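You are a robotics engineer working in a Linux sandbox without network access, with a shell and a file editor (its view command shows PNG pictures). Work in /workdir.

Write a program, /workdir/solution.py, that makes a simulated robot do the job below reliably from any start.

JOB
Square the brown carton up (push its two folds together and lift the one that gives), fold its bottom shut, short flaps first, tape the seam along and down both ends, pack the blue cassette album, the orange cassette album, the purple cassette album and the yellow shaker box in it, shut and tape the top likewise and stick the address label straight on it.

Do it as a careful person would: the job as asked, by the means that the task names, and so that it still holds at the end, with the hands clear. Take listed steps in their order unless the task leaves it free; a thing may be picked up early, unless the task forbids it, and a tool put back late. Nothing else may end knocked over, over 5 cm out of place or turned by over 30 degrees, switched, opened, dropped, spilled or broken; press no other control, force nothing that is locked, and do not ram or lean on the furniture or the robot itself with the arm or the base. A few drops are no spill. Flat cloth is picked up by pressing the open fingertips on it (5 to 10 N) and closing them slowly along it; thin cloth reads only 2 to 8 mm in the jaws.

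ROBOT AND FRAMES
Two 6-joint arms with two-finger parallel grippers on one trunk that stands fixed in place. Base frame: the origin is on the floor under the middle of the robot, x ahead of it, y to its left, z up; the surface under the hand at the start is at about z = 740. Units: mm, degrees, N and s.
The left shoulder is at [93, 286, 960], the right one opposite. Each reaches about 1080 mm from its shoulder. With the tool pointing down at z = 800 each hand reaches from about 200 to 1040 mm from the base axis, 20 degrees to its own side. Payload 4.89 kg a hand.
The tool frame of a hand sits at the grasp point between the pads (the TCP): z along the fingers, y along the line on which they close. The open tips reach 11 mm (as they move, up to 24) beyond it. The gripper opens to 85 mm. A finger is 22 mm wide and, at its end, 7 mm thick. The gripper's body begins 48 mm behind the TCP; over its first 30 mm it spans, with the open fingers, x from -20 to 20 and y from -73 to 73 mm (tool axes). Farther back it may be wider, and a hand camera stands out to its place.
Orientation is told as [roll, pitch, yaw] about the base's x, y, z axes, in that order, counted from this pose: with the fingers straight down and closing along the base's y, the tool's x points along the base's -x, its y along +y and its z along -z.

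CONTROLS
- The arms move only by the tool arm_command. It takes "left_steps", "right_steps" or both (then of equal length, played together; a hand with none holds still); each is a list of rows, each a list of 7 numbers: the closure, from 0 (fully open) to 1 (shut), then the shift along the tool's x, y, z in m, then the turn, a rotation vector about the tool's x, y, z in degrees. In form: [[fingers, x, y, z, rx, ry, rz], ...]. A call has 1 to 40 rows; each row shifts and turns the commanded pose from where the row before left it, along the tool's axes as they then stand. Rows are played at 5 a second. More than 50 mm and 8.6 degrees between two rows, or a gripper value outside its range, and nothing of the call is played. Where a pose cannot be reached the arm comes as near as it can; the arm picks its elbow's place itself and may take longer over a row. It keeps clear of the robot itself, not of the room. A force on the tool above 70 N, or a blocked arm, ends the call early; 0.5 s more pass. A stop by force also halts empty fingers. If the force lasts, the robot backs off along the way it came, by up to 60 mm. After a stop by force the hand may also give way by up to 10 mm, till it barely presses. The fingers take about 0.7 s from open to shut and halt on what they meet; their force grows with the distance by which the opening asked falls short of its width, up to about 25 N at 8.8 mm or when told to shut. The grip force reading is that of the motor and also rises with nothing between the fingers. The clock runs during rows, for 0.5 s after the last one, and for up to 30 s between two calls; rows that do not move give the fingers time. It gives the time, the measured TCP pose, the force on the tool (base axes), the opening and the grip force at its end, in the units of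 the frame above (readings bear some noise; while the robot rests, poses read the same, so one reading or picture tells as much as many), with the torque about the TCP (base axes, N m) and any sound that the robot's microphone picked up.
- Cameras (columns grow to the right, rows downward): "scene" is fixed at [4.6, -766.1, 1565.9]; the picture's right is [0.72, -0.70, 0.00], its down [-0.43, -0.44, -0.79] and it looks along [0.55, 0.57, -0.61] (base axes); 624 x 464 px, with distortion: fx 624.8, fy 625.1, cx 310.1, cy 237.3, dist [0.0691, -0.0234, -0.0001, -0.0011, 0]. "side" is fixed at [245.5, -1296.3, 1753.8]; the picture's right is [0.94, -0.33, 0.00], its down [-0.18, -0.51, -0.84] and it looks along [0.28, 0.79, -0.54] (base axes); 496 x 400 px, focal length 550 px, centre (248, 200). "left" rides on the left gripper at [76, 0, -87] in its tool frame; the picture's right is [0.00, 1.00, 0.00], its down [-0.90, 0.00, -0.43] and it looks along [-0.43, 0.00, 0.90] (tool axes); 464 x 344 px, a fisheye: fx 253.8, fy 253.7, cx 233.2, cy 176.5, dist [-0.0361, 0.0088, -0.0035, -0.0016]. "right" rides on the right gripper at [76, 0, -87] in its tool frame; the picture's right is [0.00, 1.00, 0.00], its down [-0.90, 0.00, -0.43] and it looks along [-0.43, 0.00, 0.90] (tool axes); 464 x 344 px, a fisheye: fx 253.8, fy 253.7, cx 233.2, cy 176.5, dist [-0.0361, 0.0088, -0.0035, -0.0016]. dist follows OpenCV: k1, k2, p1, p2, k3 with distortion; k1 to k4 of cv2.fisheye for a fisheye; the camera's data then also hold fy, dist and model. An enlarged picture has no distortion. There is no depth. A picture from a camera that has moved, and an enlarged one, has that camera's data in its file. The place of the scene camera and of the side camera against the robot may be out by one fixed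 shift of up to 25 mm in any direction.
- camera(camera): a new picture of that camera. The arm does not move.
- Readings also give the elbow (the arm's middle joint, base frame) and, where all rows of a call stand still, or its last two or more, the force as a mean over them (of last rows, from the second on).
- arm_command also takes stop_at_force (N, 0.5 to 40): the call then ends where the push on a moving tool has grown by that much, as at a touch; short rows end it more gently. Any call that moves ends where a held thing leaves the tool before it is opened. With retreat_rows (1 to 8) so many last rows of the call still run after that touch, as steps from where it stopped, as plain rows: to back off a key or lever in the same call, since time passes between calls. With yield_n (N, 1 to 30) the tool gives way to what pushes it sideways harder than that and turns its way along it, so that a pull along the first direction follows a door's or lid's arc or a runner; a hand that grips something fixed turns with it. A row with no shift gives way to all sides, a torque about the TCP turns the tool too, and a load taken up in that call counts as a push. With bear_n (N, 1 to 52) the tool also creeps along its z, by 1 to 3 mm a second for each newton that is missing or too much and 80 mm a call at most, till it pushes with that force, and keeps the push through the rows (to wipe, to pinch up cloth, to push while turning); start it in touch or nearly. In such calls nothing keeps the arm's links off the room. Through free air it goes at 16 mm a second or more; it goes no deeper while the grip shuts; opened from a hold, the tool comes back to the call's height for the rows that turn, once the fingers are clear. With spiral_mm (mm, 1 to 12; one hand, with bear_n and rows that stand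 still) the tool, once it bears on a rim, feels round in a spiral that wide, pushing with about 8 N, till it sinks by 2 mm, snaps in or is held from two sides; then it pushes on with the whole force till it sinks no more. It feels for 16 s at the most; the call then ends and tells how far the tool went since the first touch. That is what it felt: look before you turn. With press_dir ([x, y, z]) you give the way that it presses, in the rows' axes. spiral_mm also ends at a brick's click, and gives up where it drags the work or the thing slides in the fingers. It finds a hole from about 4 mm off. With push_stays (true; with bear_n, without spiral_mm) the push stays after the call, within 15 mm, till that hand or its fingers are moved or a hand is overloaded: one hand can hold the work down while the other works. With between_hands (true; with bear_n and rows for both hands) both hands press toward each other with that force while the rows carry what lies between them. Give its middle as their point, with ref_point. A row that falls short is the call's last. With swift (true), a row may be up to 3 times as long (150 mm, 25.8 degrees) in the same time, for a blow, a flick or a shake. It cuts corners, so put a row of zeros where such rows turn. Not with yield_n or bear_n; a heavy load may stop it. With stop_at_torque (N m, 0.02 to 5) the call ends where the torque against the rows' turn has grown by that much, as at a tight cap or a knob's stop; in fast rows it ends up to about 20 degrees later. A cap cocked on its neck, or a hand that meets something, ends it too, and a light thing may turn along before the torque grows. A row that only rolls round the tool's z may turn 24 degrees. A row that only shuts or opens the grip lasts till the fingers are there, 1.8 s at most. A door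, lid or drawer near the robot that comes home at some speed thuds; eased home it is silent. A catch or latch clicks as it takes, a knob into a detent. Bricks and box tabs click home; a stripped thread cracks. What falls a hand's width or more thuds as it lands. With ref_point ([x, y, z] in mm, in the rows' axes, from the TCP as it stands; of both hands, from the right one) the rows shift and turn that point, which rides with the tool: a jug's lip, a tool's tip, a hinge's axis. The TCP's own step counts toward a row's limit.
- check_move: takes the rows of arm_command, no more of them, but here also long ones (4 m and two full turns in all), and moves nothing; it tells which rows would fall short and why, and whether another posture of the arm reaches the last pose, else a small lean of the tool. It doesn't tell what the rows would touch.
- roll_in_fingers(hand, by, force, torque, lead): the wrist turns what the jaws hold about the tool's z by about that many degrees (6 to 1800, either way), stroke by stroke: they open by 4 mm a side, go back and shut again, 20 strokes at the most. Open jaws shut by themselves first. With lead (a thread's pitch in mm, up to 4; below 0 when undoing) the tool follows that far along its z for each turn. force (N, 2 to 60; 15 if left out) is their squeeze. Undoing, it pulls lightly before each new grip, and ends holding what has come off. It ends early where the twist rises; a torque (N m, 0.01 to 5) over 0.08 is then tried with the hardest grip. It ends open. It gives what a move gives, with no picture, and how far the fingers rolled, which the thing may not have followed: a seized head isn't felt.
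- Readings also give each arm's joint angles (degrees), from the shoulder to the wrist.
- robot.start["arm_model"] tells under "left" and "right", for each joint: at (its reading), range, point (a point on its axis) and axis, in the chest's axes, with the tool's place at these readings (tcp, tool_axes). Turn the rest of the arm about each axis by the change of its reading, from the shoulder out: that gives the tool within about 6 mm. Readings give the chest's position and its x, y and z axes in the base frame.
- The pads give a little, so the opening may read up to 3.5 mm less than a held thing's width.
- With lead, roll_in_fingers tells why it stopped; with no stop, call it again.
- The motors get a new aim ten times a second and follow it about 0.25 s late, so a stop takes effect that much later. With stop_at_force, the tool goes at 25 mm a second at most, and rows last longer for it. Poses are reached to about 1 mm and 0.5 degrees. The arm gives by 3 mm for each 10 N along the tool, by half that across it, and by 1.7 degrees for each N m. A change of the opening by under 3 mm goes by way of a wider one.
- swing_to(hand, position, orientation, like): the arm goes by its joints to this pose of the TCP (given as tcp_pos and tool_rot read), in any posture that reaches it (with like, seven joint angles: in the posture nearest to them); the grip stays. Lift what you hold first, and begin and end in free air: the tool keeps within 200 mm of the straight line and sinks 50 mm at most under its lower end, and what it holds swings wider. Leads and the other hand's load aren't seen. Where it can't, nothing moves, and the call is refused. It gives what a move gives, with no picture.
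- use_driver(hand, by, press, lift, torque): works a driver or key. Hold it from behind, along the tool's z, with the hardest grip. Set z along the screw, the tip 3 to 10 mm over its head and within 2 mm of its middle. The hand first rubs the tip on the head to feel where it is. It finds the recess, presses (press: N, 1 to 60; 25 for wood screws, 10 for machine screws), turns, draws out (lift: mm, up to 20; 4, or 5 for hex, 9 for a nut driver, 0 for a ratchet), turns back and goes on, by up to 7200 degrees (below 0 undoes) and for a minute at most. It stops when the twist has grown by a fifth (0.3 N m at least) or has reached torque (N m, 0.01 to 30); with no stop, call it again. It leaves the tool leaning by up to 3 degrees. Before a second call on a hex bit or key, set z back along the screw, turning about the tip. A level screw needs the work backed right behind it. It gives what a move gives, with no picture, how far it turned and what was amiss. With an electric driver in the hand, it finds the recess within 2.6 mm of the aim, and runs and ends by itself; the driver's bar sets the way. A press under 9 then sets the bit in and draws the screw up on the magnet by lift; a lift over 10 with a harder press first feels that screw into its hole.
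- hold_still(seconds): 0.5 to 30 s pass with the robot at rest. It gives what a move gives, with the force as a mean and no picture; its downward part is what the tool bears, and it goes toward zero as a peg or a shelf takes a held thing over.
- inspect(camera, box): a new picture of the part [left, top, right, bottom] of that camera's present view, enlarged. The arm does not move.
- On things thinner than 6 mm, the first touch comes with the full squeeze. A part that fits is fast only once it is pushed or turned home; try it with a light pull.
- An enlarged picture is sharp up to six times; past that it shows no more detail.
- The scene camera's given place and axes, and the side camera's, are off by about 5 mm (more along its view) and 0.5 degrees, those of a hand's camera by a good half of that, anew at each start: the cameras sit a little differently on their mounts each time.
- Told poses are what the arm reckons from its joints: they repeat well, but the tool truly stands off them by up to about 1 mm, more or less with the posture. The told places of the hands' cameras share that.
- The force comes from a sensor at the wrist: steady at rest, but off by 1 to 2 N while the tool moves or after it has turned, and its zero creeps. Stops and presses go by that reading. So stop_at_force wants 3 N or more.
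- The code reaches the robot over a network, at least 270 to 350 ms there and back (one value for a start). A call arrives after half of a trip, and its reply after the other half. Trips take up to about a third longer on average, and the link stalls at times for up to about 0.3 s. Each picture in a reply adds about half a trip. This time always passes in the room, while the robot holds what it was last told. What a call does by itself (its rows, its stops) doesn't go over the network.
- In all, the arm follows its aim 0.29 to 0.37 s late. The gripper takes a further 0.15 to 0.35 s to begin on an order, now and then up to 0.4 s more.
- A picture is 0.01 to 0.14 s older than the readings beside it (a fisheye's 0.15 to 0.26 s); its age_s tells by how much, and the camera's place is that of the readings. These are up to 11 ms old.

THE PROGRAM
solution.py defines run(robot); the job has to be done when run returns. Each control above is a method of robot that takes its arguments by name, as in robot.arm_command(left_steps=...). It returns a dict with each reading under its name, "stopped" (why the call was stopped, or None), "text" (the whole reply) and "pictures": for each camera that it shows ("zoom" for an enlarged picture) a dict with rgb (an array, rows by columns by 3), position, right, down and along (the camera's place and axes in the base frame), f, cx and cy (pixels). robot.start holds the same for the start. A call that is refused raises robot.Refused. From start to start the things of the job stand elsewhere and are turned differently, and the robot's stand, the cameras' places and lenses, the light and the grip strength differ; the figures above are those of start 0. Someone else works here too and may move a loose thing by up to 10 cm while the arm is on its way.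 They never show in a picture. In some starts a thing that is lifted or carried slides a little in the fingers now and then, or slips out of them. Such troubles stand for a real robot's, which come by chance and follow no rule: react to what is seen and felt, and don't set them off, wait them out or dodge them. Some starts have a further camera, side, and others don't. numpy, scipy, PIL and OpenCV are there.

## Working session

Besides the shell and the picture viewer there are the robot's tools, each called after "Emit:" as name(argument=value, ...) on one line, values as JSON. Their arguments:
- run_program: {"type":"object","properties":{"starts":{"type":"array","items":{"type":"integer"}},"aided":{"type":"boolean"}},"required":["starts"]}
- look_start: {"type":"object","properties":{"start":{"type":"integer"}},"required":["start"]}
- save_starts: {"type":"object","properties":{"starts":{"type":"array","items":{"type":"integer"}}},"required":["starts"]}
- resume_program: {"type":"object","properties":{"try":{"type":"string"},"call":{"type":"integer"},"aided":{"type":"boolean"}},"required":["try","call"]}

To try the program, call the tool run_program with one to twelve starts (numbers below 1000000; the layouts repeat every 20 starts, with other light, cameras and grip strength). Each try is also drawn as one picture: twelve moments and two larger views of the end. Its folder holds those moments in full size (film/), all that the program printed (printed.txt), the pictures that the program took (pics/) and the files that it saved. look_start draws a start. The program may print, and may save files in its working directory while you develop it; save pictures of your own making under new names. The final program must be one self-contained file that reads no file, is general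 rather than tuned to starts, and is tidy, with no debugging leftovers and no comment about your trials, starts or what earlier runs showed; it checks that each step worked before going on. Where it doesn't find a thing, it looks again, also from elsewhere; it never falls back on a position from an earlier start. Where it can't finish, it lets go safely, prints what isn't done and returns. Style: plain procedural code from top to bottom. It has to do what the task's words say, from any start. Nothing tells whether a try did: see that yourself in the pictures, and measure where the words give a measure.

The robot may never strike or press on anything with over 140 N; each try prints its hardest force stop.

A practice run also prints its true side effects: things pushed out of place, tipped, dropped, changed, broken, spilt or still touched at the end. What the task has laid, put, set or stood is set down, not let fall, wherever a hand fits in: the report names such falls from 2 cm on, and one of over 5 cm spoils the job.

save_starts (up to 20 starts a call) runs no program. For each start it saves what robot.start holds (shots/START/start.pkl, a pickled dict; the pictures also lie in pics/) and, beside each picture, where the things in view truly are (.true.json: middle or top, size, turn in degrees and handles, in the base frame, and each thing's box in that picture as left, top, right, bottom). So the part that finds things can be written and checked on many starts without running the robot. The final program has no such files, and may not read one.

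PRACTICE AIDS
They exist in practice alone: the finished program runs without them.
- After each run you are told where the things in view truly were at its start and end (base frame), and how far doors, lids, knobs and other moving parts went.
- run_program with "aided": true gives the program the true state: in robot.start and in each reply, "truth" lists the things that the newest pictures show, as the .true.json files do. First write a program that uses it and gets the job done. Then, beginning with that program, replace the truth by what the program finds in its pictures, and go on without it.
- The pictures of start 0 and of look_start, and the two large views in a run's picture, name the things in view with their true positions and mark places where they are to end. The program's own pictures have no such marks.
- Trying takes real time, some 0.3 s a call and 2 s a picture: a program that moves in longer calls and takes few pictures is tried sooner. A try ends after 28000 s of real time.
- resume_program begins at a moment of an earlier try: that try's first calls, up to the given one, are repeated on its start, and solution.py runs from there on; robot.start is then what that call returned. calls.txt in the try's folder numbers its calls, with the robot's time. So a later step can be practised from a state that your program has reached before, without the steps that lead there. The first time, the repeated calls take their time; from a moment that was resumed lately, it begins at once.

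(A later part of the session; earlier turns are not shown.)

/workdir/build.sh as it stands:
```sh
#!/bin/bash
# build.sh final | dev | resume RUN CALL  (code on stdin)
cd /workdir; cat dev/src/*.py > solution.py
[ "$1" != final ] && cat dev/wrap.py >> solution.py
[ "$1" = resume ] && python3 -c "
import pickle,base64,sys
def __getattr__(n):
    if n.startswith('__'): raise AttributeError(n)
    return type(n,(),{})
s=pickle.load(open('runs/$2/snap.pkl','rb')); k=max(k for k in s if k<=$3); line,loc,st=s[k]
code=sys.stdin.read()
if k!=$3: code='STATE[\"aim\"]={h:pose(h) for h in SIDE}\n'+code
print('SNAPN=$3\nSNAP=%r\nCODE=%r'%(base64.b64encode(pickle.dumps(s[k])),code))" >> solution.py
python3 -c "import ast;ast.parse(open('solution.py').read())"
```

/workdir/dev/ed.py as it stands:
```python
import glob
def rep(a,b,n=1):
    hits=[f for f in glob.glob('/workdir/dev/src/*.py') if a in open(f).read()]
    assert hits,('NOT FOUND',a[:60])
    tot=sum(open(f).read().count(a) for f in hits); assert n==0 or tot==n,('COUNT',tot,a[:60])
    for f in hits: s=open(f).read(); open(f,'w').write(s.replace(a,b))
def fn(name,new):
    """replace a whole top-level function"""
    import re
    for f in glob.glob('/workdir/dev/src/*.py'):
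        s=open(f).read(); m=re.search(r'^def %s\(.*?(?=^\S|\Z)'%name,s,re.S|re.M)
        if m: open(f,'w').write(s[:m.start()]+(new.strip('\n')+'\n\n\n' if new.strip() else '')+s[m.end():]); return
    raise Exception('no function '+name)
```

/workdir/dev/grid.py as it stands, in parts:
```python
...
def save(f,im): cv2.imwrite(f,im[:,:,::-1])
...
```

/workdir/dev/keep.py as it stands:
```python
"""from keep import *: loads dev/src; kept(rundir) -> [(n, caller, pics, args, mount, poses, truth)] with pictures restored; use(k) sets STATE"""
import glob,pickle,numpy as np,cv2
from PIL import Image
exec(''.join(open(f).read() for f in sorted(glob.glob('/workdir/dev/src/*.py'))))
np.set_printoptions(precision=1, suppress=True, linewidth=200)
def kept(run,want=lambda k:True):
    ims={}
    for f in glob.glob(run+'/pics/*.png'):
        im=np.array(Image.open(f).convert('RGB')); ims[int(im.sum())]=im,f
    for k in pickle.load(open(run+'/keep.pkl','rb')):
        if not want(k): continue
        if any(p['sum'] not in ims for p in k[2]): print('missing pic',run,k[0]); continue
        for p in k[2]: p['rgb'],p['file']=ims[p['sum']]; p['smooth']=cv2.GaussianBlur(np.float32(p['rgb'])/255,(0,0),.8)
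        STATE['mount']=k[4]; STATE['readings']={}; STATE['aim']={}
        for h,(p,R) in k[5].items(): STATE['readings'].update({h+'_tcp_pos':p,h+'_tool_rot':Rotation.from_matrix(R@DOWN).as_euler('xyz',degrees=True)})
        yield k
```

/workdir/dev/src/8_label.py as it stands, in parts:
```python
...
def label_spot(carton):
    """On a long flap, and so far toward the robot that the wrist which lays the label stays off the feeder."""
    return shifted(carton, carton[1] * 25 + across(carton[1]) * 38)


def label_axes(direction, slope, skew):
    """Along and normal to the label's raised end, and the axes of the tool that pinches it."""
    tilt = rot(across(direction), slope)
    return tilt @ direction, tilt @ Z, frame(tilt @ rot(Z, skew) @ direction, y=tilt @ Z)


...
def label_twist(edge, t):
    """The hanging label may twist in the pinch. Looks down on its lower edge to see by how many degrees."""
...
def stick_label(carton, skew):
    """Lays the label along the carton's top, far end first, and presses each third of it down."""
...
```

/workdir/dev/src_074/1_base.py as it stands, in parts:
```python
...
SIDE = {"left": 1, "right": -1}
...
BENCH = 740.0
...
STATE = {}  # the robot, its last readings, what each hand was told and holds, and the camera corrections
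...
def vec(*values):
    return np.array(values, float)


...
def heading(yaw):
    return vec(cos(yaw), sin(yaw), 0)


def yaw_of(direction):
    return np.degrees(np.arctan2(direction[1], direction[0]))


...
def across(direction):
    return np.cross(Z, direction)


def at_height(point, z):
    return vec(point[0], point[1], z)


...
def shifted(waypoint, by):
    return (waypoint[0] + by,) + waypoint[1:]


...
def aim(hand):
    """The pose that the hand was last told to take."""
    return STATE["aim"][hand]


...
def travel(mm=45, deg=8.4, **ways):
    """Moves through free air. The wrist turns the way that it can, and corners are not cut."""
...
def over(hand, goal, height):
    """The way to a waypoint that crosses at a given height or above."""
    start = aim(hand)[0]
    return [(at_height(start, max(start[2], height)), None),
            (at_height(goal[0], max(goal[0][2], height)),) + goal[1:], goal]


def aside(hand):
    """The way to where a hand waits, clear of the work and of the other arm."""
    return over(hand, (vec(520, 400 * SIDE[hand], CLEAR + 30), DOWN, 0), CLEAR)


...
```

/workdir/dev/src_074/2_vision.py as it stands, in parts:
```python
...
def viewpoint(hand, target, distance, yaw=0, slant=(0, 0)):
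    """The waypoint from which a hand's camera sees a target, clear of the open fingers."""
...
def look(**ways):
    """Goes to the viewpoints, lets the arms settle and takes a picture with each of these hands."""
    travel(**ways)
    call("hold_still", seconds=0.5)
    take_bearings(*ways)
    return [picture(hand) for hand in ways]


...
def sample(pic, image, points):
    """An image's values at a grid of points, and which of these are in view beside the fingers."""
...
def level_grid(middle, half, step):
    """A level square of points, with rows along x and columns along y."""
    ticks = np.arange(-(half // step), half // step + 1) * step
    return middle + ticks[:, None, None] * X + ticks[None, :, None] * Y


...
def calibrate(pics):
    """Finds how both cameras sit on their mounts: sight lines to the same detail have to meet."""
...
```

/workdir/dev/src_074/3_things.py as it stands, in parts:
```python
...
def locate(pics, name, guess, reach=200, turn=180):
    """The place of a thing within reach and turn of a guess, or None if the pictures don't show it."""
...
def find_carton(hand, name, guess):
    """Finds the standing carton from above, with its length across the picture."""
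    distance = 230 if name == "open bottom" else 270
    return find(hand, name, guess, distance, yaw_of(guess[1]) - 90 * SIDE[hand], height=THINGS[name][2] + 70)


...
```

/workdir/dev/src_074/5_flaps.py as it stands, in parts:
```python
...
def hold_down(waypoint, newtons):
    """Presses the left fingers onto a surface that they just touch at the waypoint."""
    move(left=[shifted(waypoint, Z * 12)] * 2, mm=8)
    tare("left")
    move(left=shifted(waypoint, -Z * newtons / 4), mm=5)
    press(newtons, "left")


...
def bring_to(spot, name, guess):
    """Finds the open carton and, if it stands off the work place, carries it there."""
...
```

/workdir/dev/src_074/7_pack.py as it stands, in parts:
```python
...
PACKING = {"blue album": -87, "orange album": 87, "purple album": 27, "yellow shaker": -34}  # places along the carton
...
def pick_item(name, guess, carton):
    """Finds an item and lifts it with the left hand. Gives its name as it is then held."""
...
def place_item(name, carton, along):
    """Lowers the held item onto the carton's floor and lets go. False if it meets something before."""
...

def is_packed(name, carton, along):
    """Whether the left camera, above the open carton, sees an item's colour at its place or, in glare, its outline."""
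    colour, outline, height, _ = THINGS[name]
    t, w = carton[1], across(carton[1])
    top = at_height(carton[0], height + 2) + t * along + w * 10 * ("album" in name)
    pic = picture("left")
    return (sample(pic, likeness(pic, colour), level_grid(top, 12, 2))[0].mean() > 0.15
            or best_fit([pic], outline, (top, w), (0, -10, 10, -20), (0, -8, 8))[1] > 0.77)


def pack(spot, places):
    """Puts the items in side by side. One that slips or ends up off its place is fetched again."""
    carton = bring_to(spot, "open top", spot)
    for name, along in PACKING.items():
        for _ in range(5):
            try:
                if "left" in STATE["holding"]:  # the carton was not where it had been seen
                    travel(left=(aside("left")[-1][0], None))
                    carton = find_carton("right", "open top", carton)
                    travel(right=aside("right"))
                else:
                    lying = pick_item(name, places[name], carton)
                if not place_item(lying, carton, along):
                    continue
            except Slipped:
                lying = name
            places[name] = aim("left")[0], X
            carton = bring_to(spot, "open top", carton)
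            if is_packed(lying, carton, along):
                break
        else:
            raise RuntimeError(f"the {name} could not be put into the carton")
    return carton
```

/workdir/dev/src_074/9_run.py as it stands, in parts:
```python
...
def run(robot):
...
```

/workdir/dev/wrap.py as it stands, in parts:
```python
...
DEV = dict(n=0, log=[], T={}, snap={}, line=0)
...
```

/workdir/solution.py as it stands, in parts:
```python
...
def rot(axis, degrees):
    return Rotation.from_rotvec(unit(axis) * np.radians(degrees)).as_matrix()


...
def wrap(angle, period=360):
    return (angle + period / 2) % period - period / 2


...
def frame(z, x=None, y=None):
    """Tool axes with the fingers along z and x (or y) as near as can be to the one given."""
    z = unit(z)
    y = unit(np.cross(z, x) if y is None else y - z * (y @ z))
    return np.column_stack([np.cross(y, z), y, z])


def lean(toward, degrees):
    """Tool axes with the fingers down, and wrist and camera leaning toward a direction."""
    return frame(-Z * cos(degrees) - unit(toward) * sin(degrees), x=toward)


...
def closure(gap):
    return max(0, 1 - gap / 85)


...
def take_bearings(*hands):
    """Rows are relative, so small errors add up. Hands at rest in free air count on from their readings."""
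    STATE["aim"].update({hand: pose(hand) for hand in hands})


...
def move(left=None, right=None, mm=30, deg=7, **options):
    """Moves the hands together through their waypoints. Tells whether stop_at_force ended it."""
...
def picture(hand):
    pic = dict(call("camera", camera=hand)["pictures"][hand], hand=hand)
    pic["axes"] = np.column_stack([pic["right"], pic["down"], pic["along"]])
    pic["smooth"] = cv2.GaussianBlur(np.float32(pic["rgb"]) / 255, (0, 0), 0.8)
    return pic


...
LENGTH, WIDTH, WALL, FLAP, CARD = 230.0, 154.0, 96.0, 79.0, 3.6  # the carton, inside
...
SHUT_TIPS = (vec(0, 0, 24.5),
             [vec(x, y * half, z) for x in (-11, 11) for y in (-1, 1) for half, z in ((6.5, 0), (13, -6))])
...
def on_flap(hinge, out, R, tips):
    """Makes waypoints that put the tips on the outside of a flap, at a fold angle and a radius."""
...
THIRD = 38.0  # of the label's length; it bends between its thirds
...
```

View /tmp/m.png

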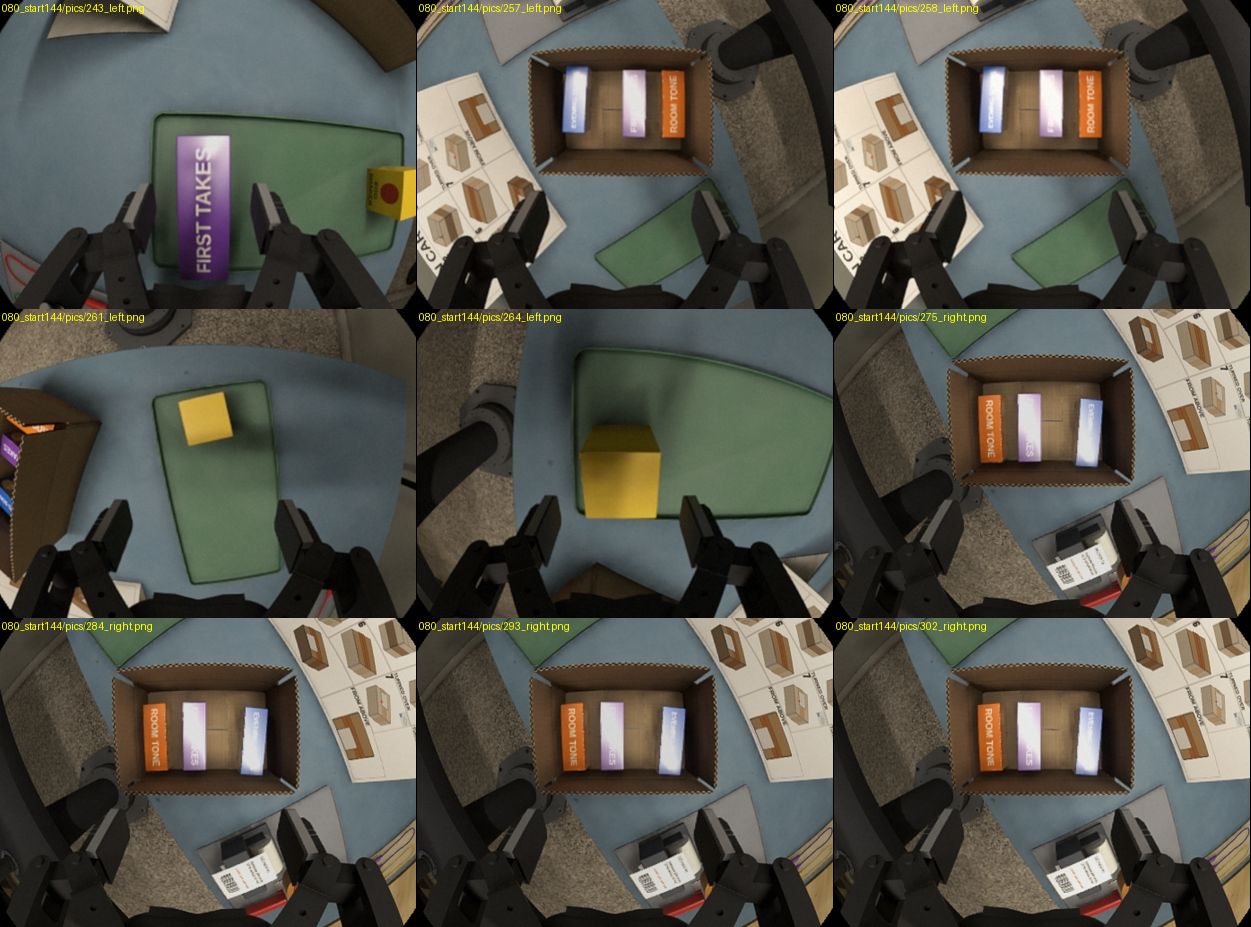

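```bash
cd /workdir && python3 - <<'E'
import sys; sys.path.insert(0,'dev')
from ed import *
rep('''def is_packed(name''','''def put_in(name, carton, planned):
    """Sets the held item down in the carton. If it meets something, looks for the carton anew or tries beside."""
    for along in np.clip(planned + vec(0, 0, 7, -7, 14, -14), min(PACKING.values()), max(PACKING.values())):
        if place_item(name, carton, along):
            return carton, along
        travel(left=(aside("left")[-1][0], None))
        carton = find_carton("right", "open top", carton)
        travel(right=aside("right"))
    raise RuntimeError(f"the {name} does not go into the carton")


def is_packed(name''')
fn('pack','''def pack(spot, places):
    """Puts the items in side by side. One that slips or ends up off its place is fetched again."""
    carton = bring_to(spot, "open top", spot)
    for name, planned in PACKING.items():
        for _ in range(5):
            try:
                lying = pick_item(name, places[name], carton)
                carton, along = put_in(lying, carton, planned)
            except Slipped:
                lying, along = name, planned
            places[name] = aim("left")[0], X
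            carton = bring_to(spot, "open top", carton)
            if is_packed(lying, carton, along):
                break
        else:
            raise RuntimeError(f"the {name} could not be put into the carton")
    return carton
''')
E
sed -n 17,30p dev/strips.py | cut -c1-220; python3 dev/strips.py runs/080_start14[238] >/dev/null; python3 -c "
from PIL import Image; print(Image.open('/tmp/m.png').size)"; sed -n '228,232p' runs/080_start144/calls.txt | cut -c1-200
```

```text
        mid=(pics[0]['position']+pics[1]['position'])/2
        c=locate(pics,name,(mid,heading(152)),60,15)
        if c is None: c=best_fit(pics,TOP,(at_height(mid,THINGS[name][2]),heading(152)),(-3,-15,9),(0,-12,12))[0]
        m,t=best_fit(pics,TOP,c,(0,-6,6,-12,12),(0,-6,6))[0]; w=across(t); ws=np.arange(-60,60.,1)[:,None,None]*w; parts=[]; cs=[]; ends=[]
        for pic,s in zip(pics,(1,-1)):
            wall=sample(pic,pic['smooth'],m+t*s*119-Z*np.arange(0,95.)[None,:,None]+ws)[0]; wall=wall/np.median(wall[...,0])*.6
            top=sample(pic,pic['smooth'],m+t*s*np.arange(0,119.)[None,:,None]+ws)[0]
            parts.append(np.hstack([top,wall])[:,::s])
            cs+=[tape_contrast(pic,m+t*s*a,t,w) for a in (10,50,90,106)]+[tape_contrast(pic,m+t*s*119-Z*d,Z,w) for d in (16,30,46)]
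            prof=np.array([tape_contrast(pic,m+t*s*119-Z*d,Z,w) for d in range(16,90)]); ends.append(16+int(np.argmax(np.r_[prof<np.median(prof[:20])/2,True])))
        print(run[-7:],name[5:8],'c',int(min(cs)*100),'ends',ends)
        im=np.uint8(np.clip(np.hstack(parts[::-1]),0,1)*255).copy(); cv2.putText(im,run[-11:]+' '+name,(130,12),0,.4,(0,0,0)); rows.append(np.pad(im,((2,2),(2,2),(0,0))))
while len(rows)%3: rows.append(rows[0]*0)
Image.fromarray(np.vstack([np.hstack(rows[i:i+3]) for i in range(0,len(rows),3)])).save('/tmp/m.png')
(1296, 248)
228 597.0 s arm_command
229 600.5 s arm_command
230 606.2 s arm_command
231 607.5 s hold_still
232 607.9 s camera
```

View /tmp/m.png

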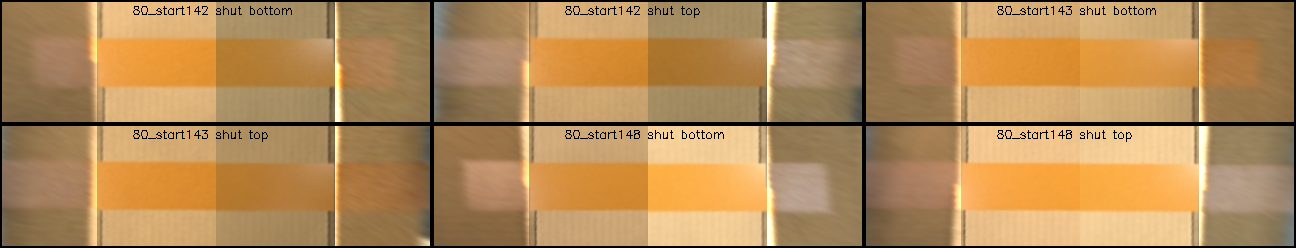

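View /tmp/ends.png

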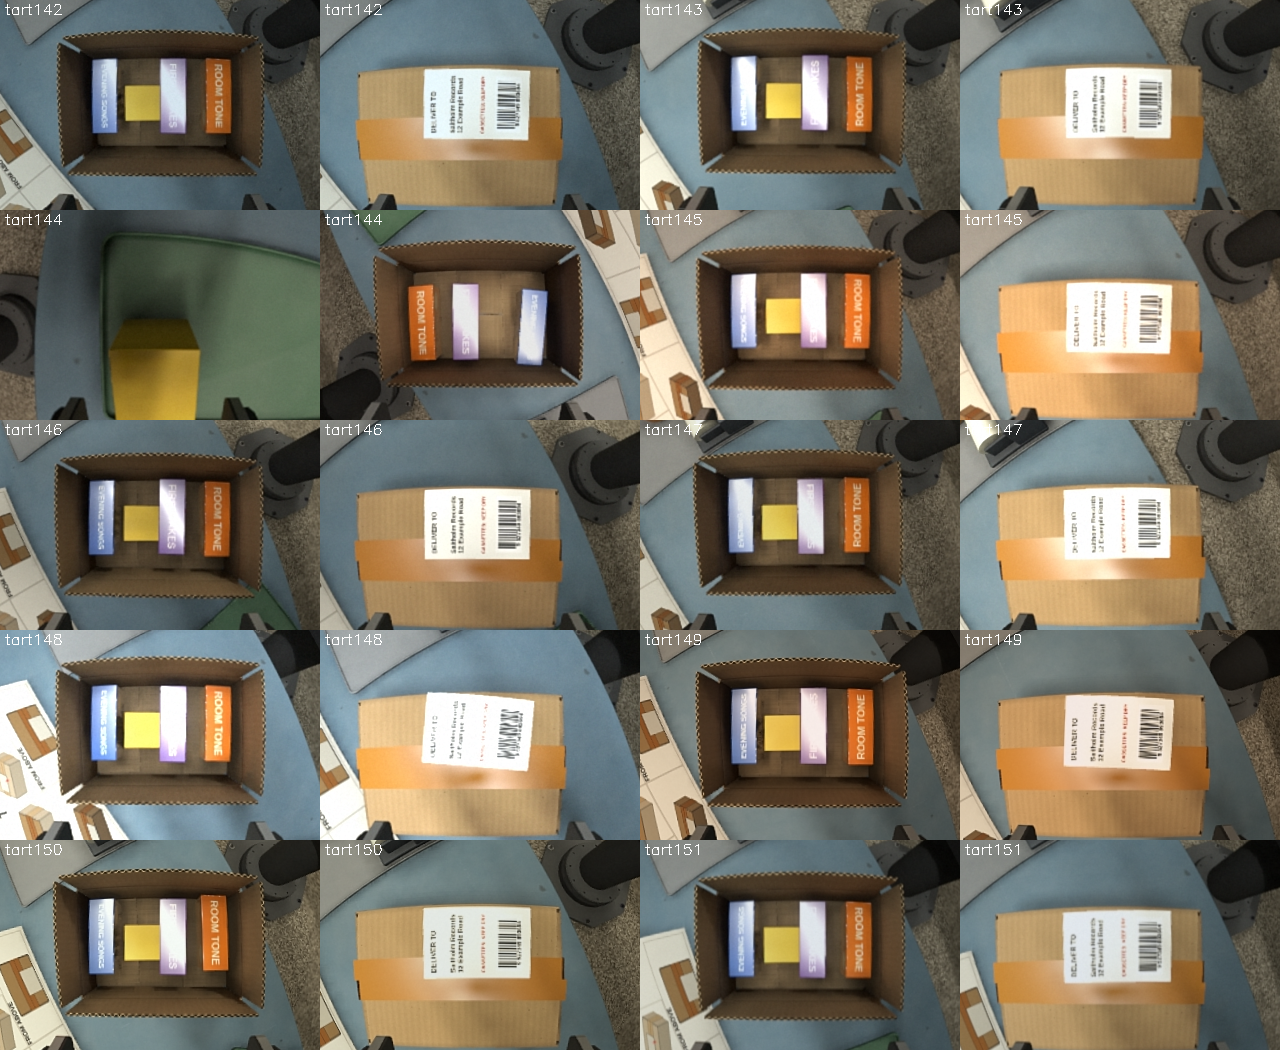

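```bash
cd /workdir && cat > dev/twists.py <<'E'
"""measured twist against the final label angle, from the pictures of final runs"""
import sys, json, os, glob; sys.path.insert(0,'/workdir/dev')
import numpy as np
from PIL import Image
from multiprocessing import Pool
exec(''.join(open(f).read() for f in sorted(glob.glob('/workdir/dev/src/*.py'))))
def load(f):
    p=json.load(open(f[:-3]+'json')); p={k:(np.array(v,float) if isinstance(v,list) else v) for k,v in p.items()}
    p['rgb']=np.array(Image.open(f).convert('RGB')); p['hand']='left' if 'left' in f else 'right'; p['axes']=np.column_stack([p['right'],p['down'],p['along']])
    p['smooth']=cv2.GaussianBlur(np.float32(p['rgb'])/255,(0,0),.8); return p
def one(run):
    global look
    STATE['mount']={h:np.zeros(6) for h in SIDE}
    calibrate([load(f) for f in sorted(glob.glob(run+'/pics/*t.png'))[2:12]])
    P=[load(f) for f in sorted(glob.glob(run+'/pics/*_left.png'))[-4:]]
    c0,c1=(locate([p],'shut top',(p['position'],heading(152)),80,20) for p in (P[0],P[2]))
    m,t=label_spot(c0); look=lambda **k:[P[1]]
    tw=label_twist(m-t*57+Z*25,t); s=locate([P[3]],'stuck label',label_spot(c1),40,20); d=s[0]-label_spot(c1)[0]
    return '%s twist %.1f final %.1f dt %.1f dw %.1f'%(run[-12:],tw,yaw_of(s[1])-yaw_of(c1[1]),d@t,d@across(t)),P[1]['rgb'][50:200,150:290]
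if __name__=='__main__':
    with Pool(4) as p: out=p.map(one,sys.argv[1:])
    print('\n'.join(o[0] for o in out))
    Image.fromarray(np.hstack([o[1] for o in out])).save('/tmp/m.png')
E
python3 dev/twists.py runs/079_* runs/080_start14[2356789] runs/080_start15*
```

```text
079_start127 twist 3.5 final 0.7 dt -2.7 dw -4.2
079_start128 twist 3.0 final 0.5 dt -2.3 dw 0.3
079_start129 twist 5.5 final -3.8 dt -3.2 dw -1.7
079_start133 twist 0.0 final -1.0 dt -2.8 dw 0.8
079_start139 twist 0.5 final -1.4 dt -3.3 dw 2.5
079_start141 twist 3.0 final 0.0 dt -3.3 dw 0.3
080_start142 twist 1.0 final -0.9 dt -3.0 dw -0.8
080_start143 twist 0.5 final -0.5 dt -1.6 dw -0.9
080_start145 twist 2.5 final -1.3 dt -1.5 dw -1.2
080_start146 twist 0.5 final 0.2 dt -1.7 dw 1.6
080_start147 twist 0.0 final 0.2 dt -2.6 dw -0.7
080_start148 twist 2.5 final -4.9 dt -3.0 dw 0.4
080_start149 twist 0.5 final -2.7 dt -4.9 dw -0.3
080_start150 twist 0.0 final 0.1 dt -3.1 dw 0.9
080_start151 twist 0.0 final 0.9 dt -1.2 dw 0.1
```

```bash
cd /workdir && python3 - <<'E'
s=open('dev/twists.py').read()
s=s.replace("    return '%s twist","""    w=across(t); al=label_axes(-t,77,70)[0]; top=m-t*57+Z*26-al*114; ws=np.arange(-50,50.01,.25)
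    def edge(s0,s1,side):
        g=top+np.linspace(s0,s1,20)[:,None,None]*al+ws[None,:,None]*w
        v=sample(P[1],P[1]['smooth'],g)[0].mean(0); v=v[:,2]-0.6*v[:,0]; d=-side*np.gradient(cv2.GaussianBlur(v[None],(0,0),3)[0]); d[ws*side<30]=-9
        return ws[d.argmax()]
    up,l0,l1=edge(8,24,-1)+38,edge(62,82,-1),edge(62,82,1); run='up %.1f low %.1f wid %.0f roll %.1f '%(up,(l0+l1)/2,l1-l0,np.degrees(((l0+l1)/2-up)/72))+run[-3:]
    return '%s twist""").replace("run[-12:],tw","run,tw")
open('/tmp/tw2.py','w').write(s)
E
python3 /tmp/tw2.py runs/079_* runs/080_start14[2356789] runs/080_start15* | cut -c1-66; python3 /tmp/tw2.py runs/079_start12[79] runs/080_start14[789] >/dev/null; python3 -c "
from PIL import Image; i=Image.open('/tmp/m.png'); i.resize((i.width*2,i.height*2),Image.LANCZOS).save('/tmp/m.png')"
```

```text
up -0.8 low -0.6 wid 75 roll 0.1 127 twist 3.5 final 0.7 dt -2.7 d
up 2.8 low 3.6 wid 76 roll 0.7 128 twist 3.0 final 0.5 dt -2.3 dw 
up 2.0 low 1.9 wid 74 roll -0.1 129 twist 5.5 final -3.8 dt -3.2 d
up 2.2 low 1.5 wid 74 roll -0.6 133 twist 0.0 final -1.0 dt -2.8 d
up 1.8 low 2.0 wid 76 roll 0.2 139 twist 0.5 final -1.4 dt -3.3 dw
up 1.5 low 1.0 wid 75 roll -0.4 141 twist 3.0 final 0.0 dt -3.3 dw
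up 1.2 low 0.9 wid 76 roll -0.3 142 twist 1.0 final -0.9 dt -3.0 d
up 0.0 low -0.1 wid 75 roll -0.1 143 twist 0.5 final -0.5 dt -1.6 
up 2.2 low 2.2 wid 74 roll 0.0 145 twist 2.5 final -1.3 dt -1.5 dw
up 3.2 low 3.6 wid 75 roll 0.3 146 twist 0.5 final 0.2 dt -1.7 dw 
up 2.8 low 2.5 wid 74 roll -0.2 147 twist 0.0 final 0.2 dt -2.6 dw
up 2.0 low 2.4 wid 73 roll 0.3 148 twist 2.5 final -4.9 dt -3.0 dw
up 0.8 low 1.5 wid 76 roll 0.6 149 twist 0.5 final -2.7 dt -4.9 dw
up -0.8 low -0.9 wid 77 roll -0.1 150 twist 0.0 final 0.1 dt -3.1 
up 1.2 low -0.4 wid 74 roll -1.3 151 twist 0.0 final 0.9 dt -1.2 d
```

View /tmp/m.png

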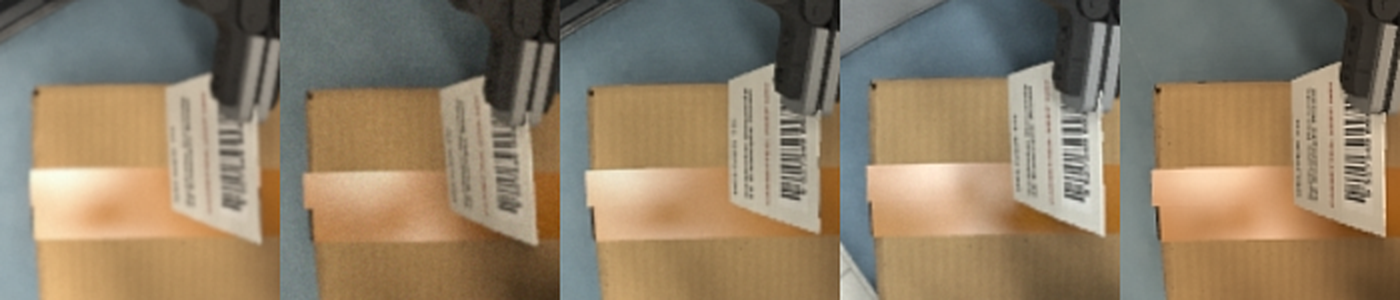

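```bash
cd /workdir && cat > dev/mkresume.py <<'E'
"""mkresume.py RUN CALL GRIP_LEFT GRIP_RIGHT < code : resume build for a run of a final build (no snap.pkl)"""
import sys,pickle,base64; sys.path.insert(0,'/workdir/dev')
from twists import *
run='/workdir/runs/'+sys.argv[1]; STATE['mount']={h:np.zeros(6) for h in SIDE}
calibrate([load(f) for f in sorted(glob.glob(run+'/pics/*t.png'))[2:12]])
st=dict(heard='',aim={},holding={},grip=dict(left=float(sys.argv[3]),right=float(sys.argv[4])),mount=STATE['mount'])
src=''.join(open(f).read() for f in sorted(glob.glob('/workdir/dev/src/*.py'))+['/workdir/dev/wrap.py'])
open('/workdir/solution.py','w').write(src+'SNAPN=%s\nSNAP=%r\nCODE=%r\n'%(sys.argv[2],base64.b64encode(pickle.dumps((0,{},st))),'take_bearings(*SIDE)\n'+sys.stdin.read()))
E
grep camera runs/080_start148/calls.txt | tail -4; grep camera runs/080_start144/calls.txt | tail -5
n=$(grep camera runs/080_start148/calls.txt | tail -3 | head -1 | cut -d' ' -f1); python3 dev/mkresume.py 080_start148 $n 0 1 <<'E'
carton=locate([picture('left')],'shut top',(vec(552,72,840),heading(152)),40,10); skew=74
middle, t = label_spot(carton)
w, far_end = across(t), middle - t * 1.5 * THIRD
along, normal, R = label_axes(rot(Z,-1.75)@-t, 75, skew)
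tips = on_flap(middle - Z * CARD / 2, -t, frame(lean(-t - w, 30)[:, 2], x=-t), SHUT_TIPS)
globals().update(locals())
def tr(tag):
    picture('left'); T=DEV['T']['address label']; d=vec(*T['centre'])-middle
    print(tag,'%.0f t%.0f w%.0f'%(T['yaw']-yaw_of(w),d@t,d@w),T['foot_top_z'][0],end=' | ')
def holding(far_slope, middle_slope, gap=0):
    bend = far_end + Z + (rot(-w, far_slope) + rot(-w, middle_slope)) @ t * THIRD
    return bend - along * 26 + w * 14 - R[:, 2] * 24 + normal * gap / 2, R, closure(gap)
tr('above')
for s in ((78, 77), (60, 72), (40, 64), (20, 55), (0, 45)):
    move(right=holding(*s),mm=5); tr(s)
p,R0=aim('right'); c=middle-t*THIRD
for a in (5,0):
    move(right=(c+rot(Z,a)@(p-c),rot(Z,a)@R0),mm=3,deg=2); tr('turn%d'%a)
E
```

```text
349 906.2 s camera
353 915.8 s camera
379 970.9 s camera
382 976.2 s camera
222 577.0 s camera
232 607.9 s camera
240 638.3 s camera
248 668.6 s camera
256 699.0 s camera
```

Emit:
resume_program(try="080_start148", call=353, aided=true)

```text
start 148: the program ran to its end; ended at 933 s after 16 calls; force stops 0; side effects: to label is still touched; picture: runs/081_start148/film.png
truly, at the start (base frame, mm): brown carton middle [469.0, 172.0, 742.0], turned -86.0 degrees; blue cassette album middle [559.0, 432.0, 780.0], turned 64.0 degrees; brown carton inside top [427.0, 169.0, 821.0], turned -86.0 degrees; orange cassette album middle [491.0, 462.0, 780.0], turned 66.0 degrees; purple cassette album middle [423.0, 492.0, 780.0], turned 68.0 degrees; yellow shaker box middle [634.0, 410.0, 778.0], turned 70.0 degrees; address label middle [407.0, -173.0, 819.0], turned -90.0 degrees; brown carton back top flap middle [568.0, 25.0, 751.0], turned to 0.0 degrees (shut 90.0, open 0.0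); brown carton back wall middle [481.0, 18.0, 751.0], turned to 178.0 degrees (shut 90.0, open 0.0); brown carton front top flap middle [556.0, 179.0, 742.0], turned to 0.0 degrees (shut 90.0, open 0.0); brown carton left top flap middle [549.0, 216.0, 748.0], turned to 0.0 degrees (shut 90.0, open 0.0); carton leaflet middle [810.0, 68.0, 873.0], turned -85.0 degrees; brown carton left wall middle [466.0, 210.0, 748.0], turned to 2.0 degrees (shut 90.0, open 0.0); brown carton back bottom flap middle [393.0, 11.0, 751.0], turned to 0.0 degrees (shut 90.0, open 0.0); brown carton front bottom flap middle [381.0, 165.0, 742.0], turned to 0.0 degrees (shut 90.0, open 0.0); brown carton left bottom flap middle [382.0, 203.0, 748.0], turned to 0.0 degrees (shut 90.0, open 0.0)
truly, at the end (base frame, mm): brown carton middle [515.0, 2.0, 790.0], turned 152.0 degrees; blue cassette album middle [620.0, 23.0, 783.0], turned 62.0 degrees; brown carton inside top [552.0, 72.0, 748.0], turned 152.0 degrees; orange cassette album middle [472.0, 102.0, 783.0], turned 62.0 degrees; purple cassette album middle [529.0, 74.0, 781.0], turned 63.0 degrees; yellow shaker box middle [580.0, 59.0, 780.0], turned 153.0 degrees; address label middle [529.0, 40.0, 873.0], turned -119.0 degrees; brown carton front top flap middle [533.0, 37.0, 838.0], turned to 89.8 degrees (shut 90.0, open 0.0); brown carton right top flap middle [482.0, 109.0, 834.0], turned to 89.7 degrees (shut 90.0, open 0.0); brown carton back top flap middle [568.0, 109.0, 838.0], turned to 89.9 degrees (shut 90.0, open 0.0); brown carton right wall middle [447.0, 127.0, 790.0], turned to 88.9 degrees (shut 90.0, open 0.0); brown carton left top flap middle [619.0, 36.0, 834.0], turned to 89.7 degrees (shut 90.0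, open 0.0); brown carton front bottom flap middle [533.0, 37.0, 742.0], turned to 90.0 degrees (shut 90.0, open 0.0); brown carton back wall middle [586.0, 144.0, 790.0], turned to 91.1 degrees (shut 90.0, open 0.0); brown carton back bottom flap middle [568.0, 109.0, 742.0], turned to 90.0 degrees (shut 90.0, open 0.0); brown carton left wall middle [654.0, 19.0, 790.0], turned to 88.9 degrees (shut 90.0, open 0.0)
truly, parts that move: brown carton back top flap turns from 90 (shut) to 0 (open) degrees: 0 at the start, -2.1 to 90.3 on the way, 89.9 at the end; brown carton back wall turns from 90 (shut) to 0 (open) degrees: 178 at the start, 54.4 to 178 on the way, 91.1 at the end; brown carton front top flap turns from 90 (shut) to 0 (open) degrees: 0 at the start, -1.7 to 90.3 on the way, 89.8 at the end; brown carton left top flap turns from 90 (shut) to 0 (open) degrees: 0 at the start, -1.1 to 90 on the way, 89.7 at the end; brown carton left wall turns from 90 (shut) to 0 (open) degrees: 2 at the start, 2 to 125.6 on the way, 88.9 at the end; brown carton back bottom flap turns from 90 (shut) to 0 (open) degrees: 0 at the start, 0 to 90.3 on the way, 90 at the end; brown carton front bottom flap turns from 90 (shut) to 0 (open) degrees: 0 at the start, -5.4 to 90.3 on the way, 90 at the end; brown carton left bottom flap turns from 90 (shut) to 0 (open) degrees: 0 at the start, -0.7 to 90 on the way, 89.7 at the end
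above 3 t-40 w0 863.0 | (78, 77) 1 t-41 w1 841.0 | (60, 72) 1 t-35 w-0 840.0 | (40, 64) 3 t-27 w-0 840.0 | (20, 55) 2 t-22 w-0 840.0 | (0, 45) -2 t-21 w0 840.0 | turn5 2 t-23 w3 840.0 | turn0 -2 t-21 w0 840.0 | calls 369 clock 932.1
```

```bash
cd /workdir && python3 - <<'E'
import sys; sys.path.insert(0,'dev')
from ed import *
fn('label_twist','''def label_twist(far_end, t):
    """The label may twist in the pinch. Looks down on its far end to see by how many degrees."""
    pic = look(left=viewpoint("left", far_end, 280, yaw_of(t) - 90, 0.1 * t))[0]

    def sharpness(twist):
        patch = far_end + level_grid(5 * X, 28, 0.5) @ rot(Z, yaw_of(t) + twist).T
        return np.square(np.diff(sample(pic, pic["smooth"], patch)[0].mean(1), axis=0)).sum()

    return max(np.arange(-12, 12.1, 0.5), key=sharpness)
''')
fn('stick_label','''def stick_label(carton, skew):
    """Lays the label's far end on the carton's top, turns it straight and presses each third of it down."""
    middle, t = label_spot(carton)
    w, turn = across(t), 0
    along, normal, R = label_axes(-t, 75, skew)
    tips = on_flap(middle - Z * CARD / 2, -t, frame(lean(-t - w, 30)[:, 2], x=-t), SHUT_TIPS)

    def holding(far_slope, middle_slope, gap=0):
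        bend = (rot(-w, far_slope) + rot(-w, middle_slope)) @ t * THIRD - t * THIRD / 2 + Z
        offset = bend - along * 26 + w * 14 - R[:, 2] * 24 + normal * gap / 2
        return middle - t * THIRD + rot(Z, turn) @ offset, rot(Z, turn) @ R, closure(gap)

    start, above = aim("right")[0], shifted(holding(78, 77), Z * 25)
    travel(right=[(vec(max(start[0], 560), start[1], BENCH + 250), None),
                  (at_height(carton[0] + vec(20, -135, 0), BENCH + 250), R), above], mm=25)
    move(right=[holding(*slopes) for slopes in ((78, 77), (78, 77), (60, 72), (40, 64), (20, 55), (0, 45))], mm=5)
    for _ in range(3):
        twist = label_twist(middle - t * 1.5 * THIRD, t)
        if abs(twist) < 1:
            break
        turn = np.clip(turn - twist, -10, 6)
        move(right=holding(0, 45), mm=3, deg=2)
    travel(left=over("left", tips(90, -THIRD, 20), BENCH + 200))
    hold_down(tips(90, -THIRD), 7)
    move(right=[holding(0, 45, gap) for gap in (4, 8, 12, 16, 16, 16)])
    move(right=shifted(aim("right"), -along * 30 - normal * 3), mm=3)
    move(right=shifted(aim("right"), Z * 60 - R[:, 2] * 40 - Y * 50), mm=15)
    for spot in (0, THIRD):
        move(left=tips(90, spot - THIRD, 12), mm=6)
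        hold_down(tips(90, spot), 7)
    travel(left=tips(90, THIRD, 100), right=aside("right"))
''')
E
python3 dev/mkresume.py 080_start148 353 0 1 <<'E'
carton=locate([picture('left')],'shut top',(vec(552,72,840),heading(152)),40,10); skew=74
_t=travel
def once(**k): globals()['travel']=_t
globals().update(_t=_t,travel=once)
stick_label(carton, skew)
carton = find_carton("left", "shut top", carton)
stuck = find_carton("left", "stuck label", label_spot(carton)); d=stuck[0]-label_spot(carton)[0]
print([l for l in DEV['log'] if 'TWIST' in l], yaw_of(stuck[1])-yaw_of(carton[1]), d@carton[1], d@across(carton[1]))
E
```

```text
(no output)
```

Emit:
resume_program(try="080_start148", call=353)

```text
start 148: the program ran to its end; ended at 982 s after 34 calls; force stops 0; side effects: none; picture: runs/082_start148/film.png
truly, at the start (base frame, mm): brown carton middle [469.0, 172.0, 742.0], turned -86.0 degrees; blue cassette album middle [559.0, 432.0, 780.0], turned 64.0 degrees; brown carton inside top [427.0, 169.0, 821.0], turned -86.0 degrees; orange cassette album middle [491.0, 462.0, 780.0], turned 66.0 degrees; purple cassette album middle [423.0, 492.0, 780.0], turned 68.0 degrees; yellow shaker box middle [634.0, 410.0, 778.0], turned 70.0 degrees; address label middle [407.0, -173.0, 819.0], turned -90.0 degrees; brown carton back top flap middle [568.0, 25.0, 751.0], turned to 0.0 degrees (shut 90.0, open 0.0); brown carton back wall middle [481.0, 18.0, 751.0], turned to 178.0 degrees (shut 90.0, open 0.0); brown carton front top flap middle [556.0, 179.0, 742.0], turned to 0.0 degrees (shut 90.0, open 0.0); brown carton left top flap middle [549.0, 216.0, 748.0], turned to 0.0 degrees (shut 90.0, open 0.0); carton leaflet middle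 [810.0, 68.0, 873.0], turned -85.0 degrees; brown carton left wall middle [466.0, 210.0, 748.0], turned to 2.0 degrees (shut 90.0, open 0.0); brown carton back bottom flap middle [393.0, 11.0, 751.0], turned to 0.0 degrees (shut 90.0, open 0.0); brown carton front bottom flap middle [381.0, 165.0, 742.0], turned to 0.0 degrees (shut 90.0, open 0.0); brown carton left bottom flap middle [382.0, 203.0, 748.0], turned to 0.0 degrees (shut 90.0, open 0.0)
truly, at the end (base frame, mm): brown carton middle [515.0, 2.0, 790.0], turned 152.0 degrees; address label middle [512.0, 49.0, 840.0], turned -117.0 degrees; brown carton back top flap middle [568.0, 109.0, 838.0], turned to 89.7 degrees (shut 90.0, open 0.0); brown carton front top flap middle [533.0, 37.0, 838.0], turned to 89.8 degrees (shut 90.0, open 0.0); brown carton right top flap middle [482.0, 109.0, 834.0], turned to 89.7 degrees (shut 90.0, open 0.0); brown carton left top flap middle [619.0, 36.0, 834.0], turned to 89.7 degrees (shut 90.0, open 0.0); brown carton back wall middle [586.0, 144.0, 790.0], turned to 91.1 degrees (shut 90.0, open 0.0); brown carton right wall middle [447.0, 127.0, 790.0], turned to 88.9 degrees (shut 90.0, open 0.0); brown carton left wall middle [654.0, 19.0, 790.0], turned to 88.9 degrees (shut 90.0, open 0.0); carton leaflet middle [810.0, 68.0, 873.0], turned -85.0 degrees; red tape gun middle [478.0, -309.0, 773.0], turned 2.0 degrees; label feeder middle [433.0, -173.0, 781.0], turned -90.0 degrees; packing tray middle [493.0, -244.0, 744.0], turned -90.0 degrees; purple patch plug middle [738.0, -429.0, 751.0], turned -90.0 degrees; purple patch plug middle [738.0, -470.0, 751.0], turned -90.0 degrees; yellow patch plug middle [738.0, -511.0, 751.0], turned -90.0 degrees
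truly, parts that move: brown carton back top flap turns from 90 (shut) to 0 (open) degrees: 0 at the start, 0 to 90 on the way, 89.7 at the end; brown carton back wall turns from 90 (shut) to 0 (open) degrees: 178 at the start, 91 to 178 on the way, 91.1 at the end; brown carton front top flap turns from 90 (shut) to 0 (open) degrees: 0 at the start, 0 to 89.8 on the way, 89.8 at the end; brown carton left top flap turns from 90 (shut) to 0 (open) degrees: 0 at the start, 0 to 89.7 on the way, 89.7 at the end; brown carton left wall turns from 90 (shut) to 0 (open) degrees: 2 at the start, 2 to 89 on the way, 88.9 at the end; brown carton back bottom flap turns from 90 (shut) to 0 (open) degrees: 0 at the start, 0 to 0 on the way, 0 at the end; brown carton front bottom flap turns from 90 (shut) to 0 (open) degrees: 0 at the start, 0 to 0 on the way, 0 at the end; brown carton left bottom flap turns from 90 (shut) to 0 (open) degrees: 0 at the start, 0 to 0 on the way, 0 at the end
['   TWIST 0.5'] 0.6086123460949864 -1.0850555896230636 0.35362373655072565
calls 387 clock 981.3
```

```bash
cd /workdir && python3 - <<'E'
import glob,numpy as np
from PIL import Image
i=Image.fromarray(np.hstack([np.array(Image.open(f).convert('RGB'))[30:190,150:340] for f in sorted(glob.glob('runs/082_start148/pics/*left.png'))[-4:]])); i.resize((int(i.width*1.6),int(i.height*1.6)),Image.LANCZOS).save('/tmp/m.png')
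E
```

```text
(no output)
```

View /tmp/m.png

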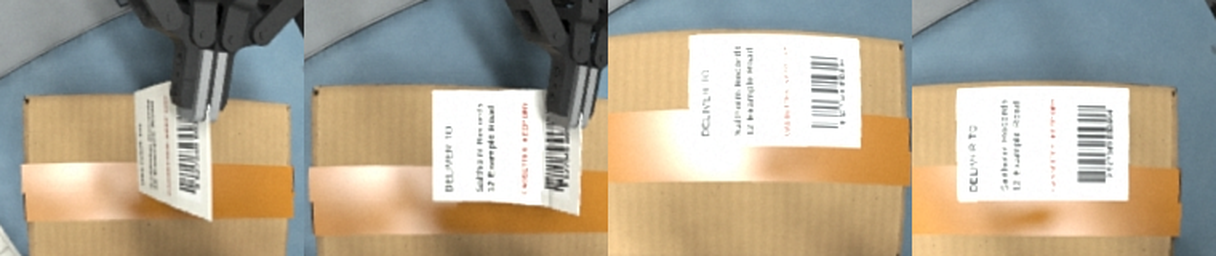

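```bash
cd /workdir && ./build.sh resume 074_start125 318 <<'E'
stick_label(carton, skew)
carton = find_carton("left", "shut top", carton)
stuck = find_carton("left", "stuck label", label_spot(carton)); d=stuck[0]-label_spot(carton)[0]
print([l for l in DEV['log'] if 'TWIST' in l], yaw_of(stuck[1])-yaw_of(carton[1]), d@carton[1], d@across(carton[1]))
E
```

```text
(no output)
```

Emit:
resume_program(try="074_start125", call=318)

```text
start 125: the program ran to its end; ended at 933 s after 38 calls; force stops 0; side effects: none; picture: runs/083_start125/film.png
truly, at the start (base frame, mm): brown carton middle [626.0, 129.0, 742.0], turned -100.0 degrees; blue cassette album middle [620.0, 421.0, 780.0], turned 14.0 degrees; brown carton inside top [584.0, 136.0, 821.0], turned -100.0 degrees; orange cassette album middle [599.0, 492.0, 780.0], turned 16.0 degrees; purple cassette album middle [579.0, 563.0, 780.0], turned 18.0 degrees; yellow shaker box middle [651.0, 349.0, 778.0], turned 20.0 degrees; address label middle [552.0, -242.0, 819.0], turned -89.0 degrees; brown carton back wall middle [600.0, -24.0, 751.0], turned to 178.0 degrees (shut 90.0, open 0.0); brown carton back bottom flap middle [513.0, -9.0, 751.0], turned to 0.0 degrees (shut 90.0, open 0.0); label feeder middle [578.0, -242.0, 781.0], turned -89.0 degrees; brown carton back top flap middle [686.0, -39.0, 751.0], turned to 0.0 degrees (shut 90.0, open 0.0); order tray middle [609.0, 459.0, 746.0], turned 16.0 degrees; brown carton front bottom flap middle [539.0, 143.0, 742.0], turned to 0.0 degrees (shut 90.0, open 0.0); brown carton left wall middle [632.0, 166.0, 748.0], turned to 2.0 degrees (shut 90.0, open 0.0); brown carton left bottom flap middle [549.0, 180.0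, 748.0], turned to 0.0 degrees (shut 90.0, open 0.0); brown carton front top flap middle [712.0, 114.0, 742.0], turned to 0.0 degrees (shut 90.0, open 0.0)
truly, at the end (base frame, mm): brown carton middle [594.0, -18.0, 790.0], turned 152.0 degrees; address label middle [594.0, 40.0, 841.0], turned -119.0 degrees; brown carton back top flap middle [647.0, 89.0, 838.0], turned to 89.7 degrees (shut 90.0, open 0.0); brown carton front top flap middle [612.0, 17.0, 838.0], turned to 89.7 degrees (shut 90.0, open 0.0); brown carton right top flap middle [561.0, 89.0, 834.0], turned to 89.7 degrees (shut 90.0, open 0.0); brown carton left top flap middle [698.0, 17.0, 834.0], turned to 89.7 degrees (shut 90.0, open 0.0); brown carton back wall middle [665.0, 124.0, 790.0], turned to 91.0 degrees (shut 90.0, open 0.0); brown carton right wall middle [526.0, 107.0, 790.0], turned to 89.0 degrees (shut 90.0, open 0.0); brown carton left wall middle [733.0, -1.0, 790.0], turned to 89.0 degrees (shut 90.0, open 0.0); red tape gun middle [630.0, -381.0, 773.0], turned 0.0 degrees; label feeder middle [578.0, -242.0, 781.0], turned -89.0 degrees; packing tray middle [638.0, -313.0, 744.0], turned -89.0 degrees; carton leaflet middle [949.0, -25.0, 873.0], turned -92.0 degrees
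truly, parts that move: brown carton back wall turns from 90 (shut) to 0 (open) degrees: 178 at the start, 91 to 178 on the way, 91 at the end; brown carton back bottom flap turns from 90 (shut) to 0 (open) degrees: 0 at the start, 0 to 0 on the way, 0 at the end; brown carton back top flap turns from 90 (shut) to 0 (open) degrees: 0 at the start, 0 to 90 on the way, 89.7 at the end; brown carton front bottom flap turns from 90 (shut) to 0 (open) degrees: 0 at the start, 0 to 0 on the way, 0 at the end; brown carton left wall turns from 90 (shut) to 0 (open) degrees: 2 at the start, 2 to 89 on the way, 89 at the end; brown carton left bottom flap turns from 90 (shut) to 0 (open) degrees: 0 at the start, 0 to 0 on the way, 0 at the end; brown carton front top flap turns from 90 (shut) to 0 (open) degrees: 0 at the start, 0 to 89.8 on the way, 89.7 at the end; brown carton left top flap turns from 90 (shut) to 0 (open) degrees: 89.7 at the start, 89.7 to 89.7 on the way, 89.7 at the end
['   TWIST 12.0', '   TWIST 1.5', '   TWIST 0.5'] -1.586170441169287 0.4347702187962316 -10.293717171455429
calls 356 clock 932.5
```

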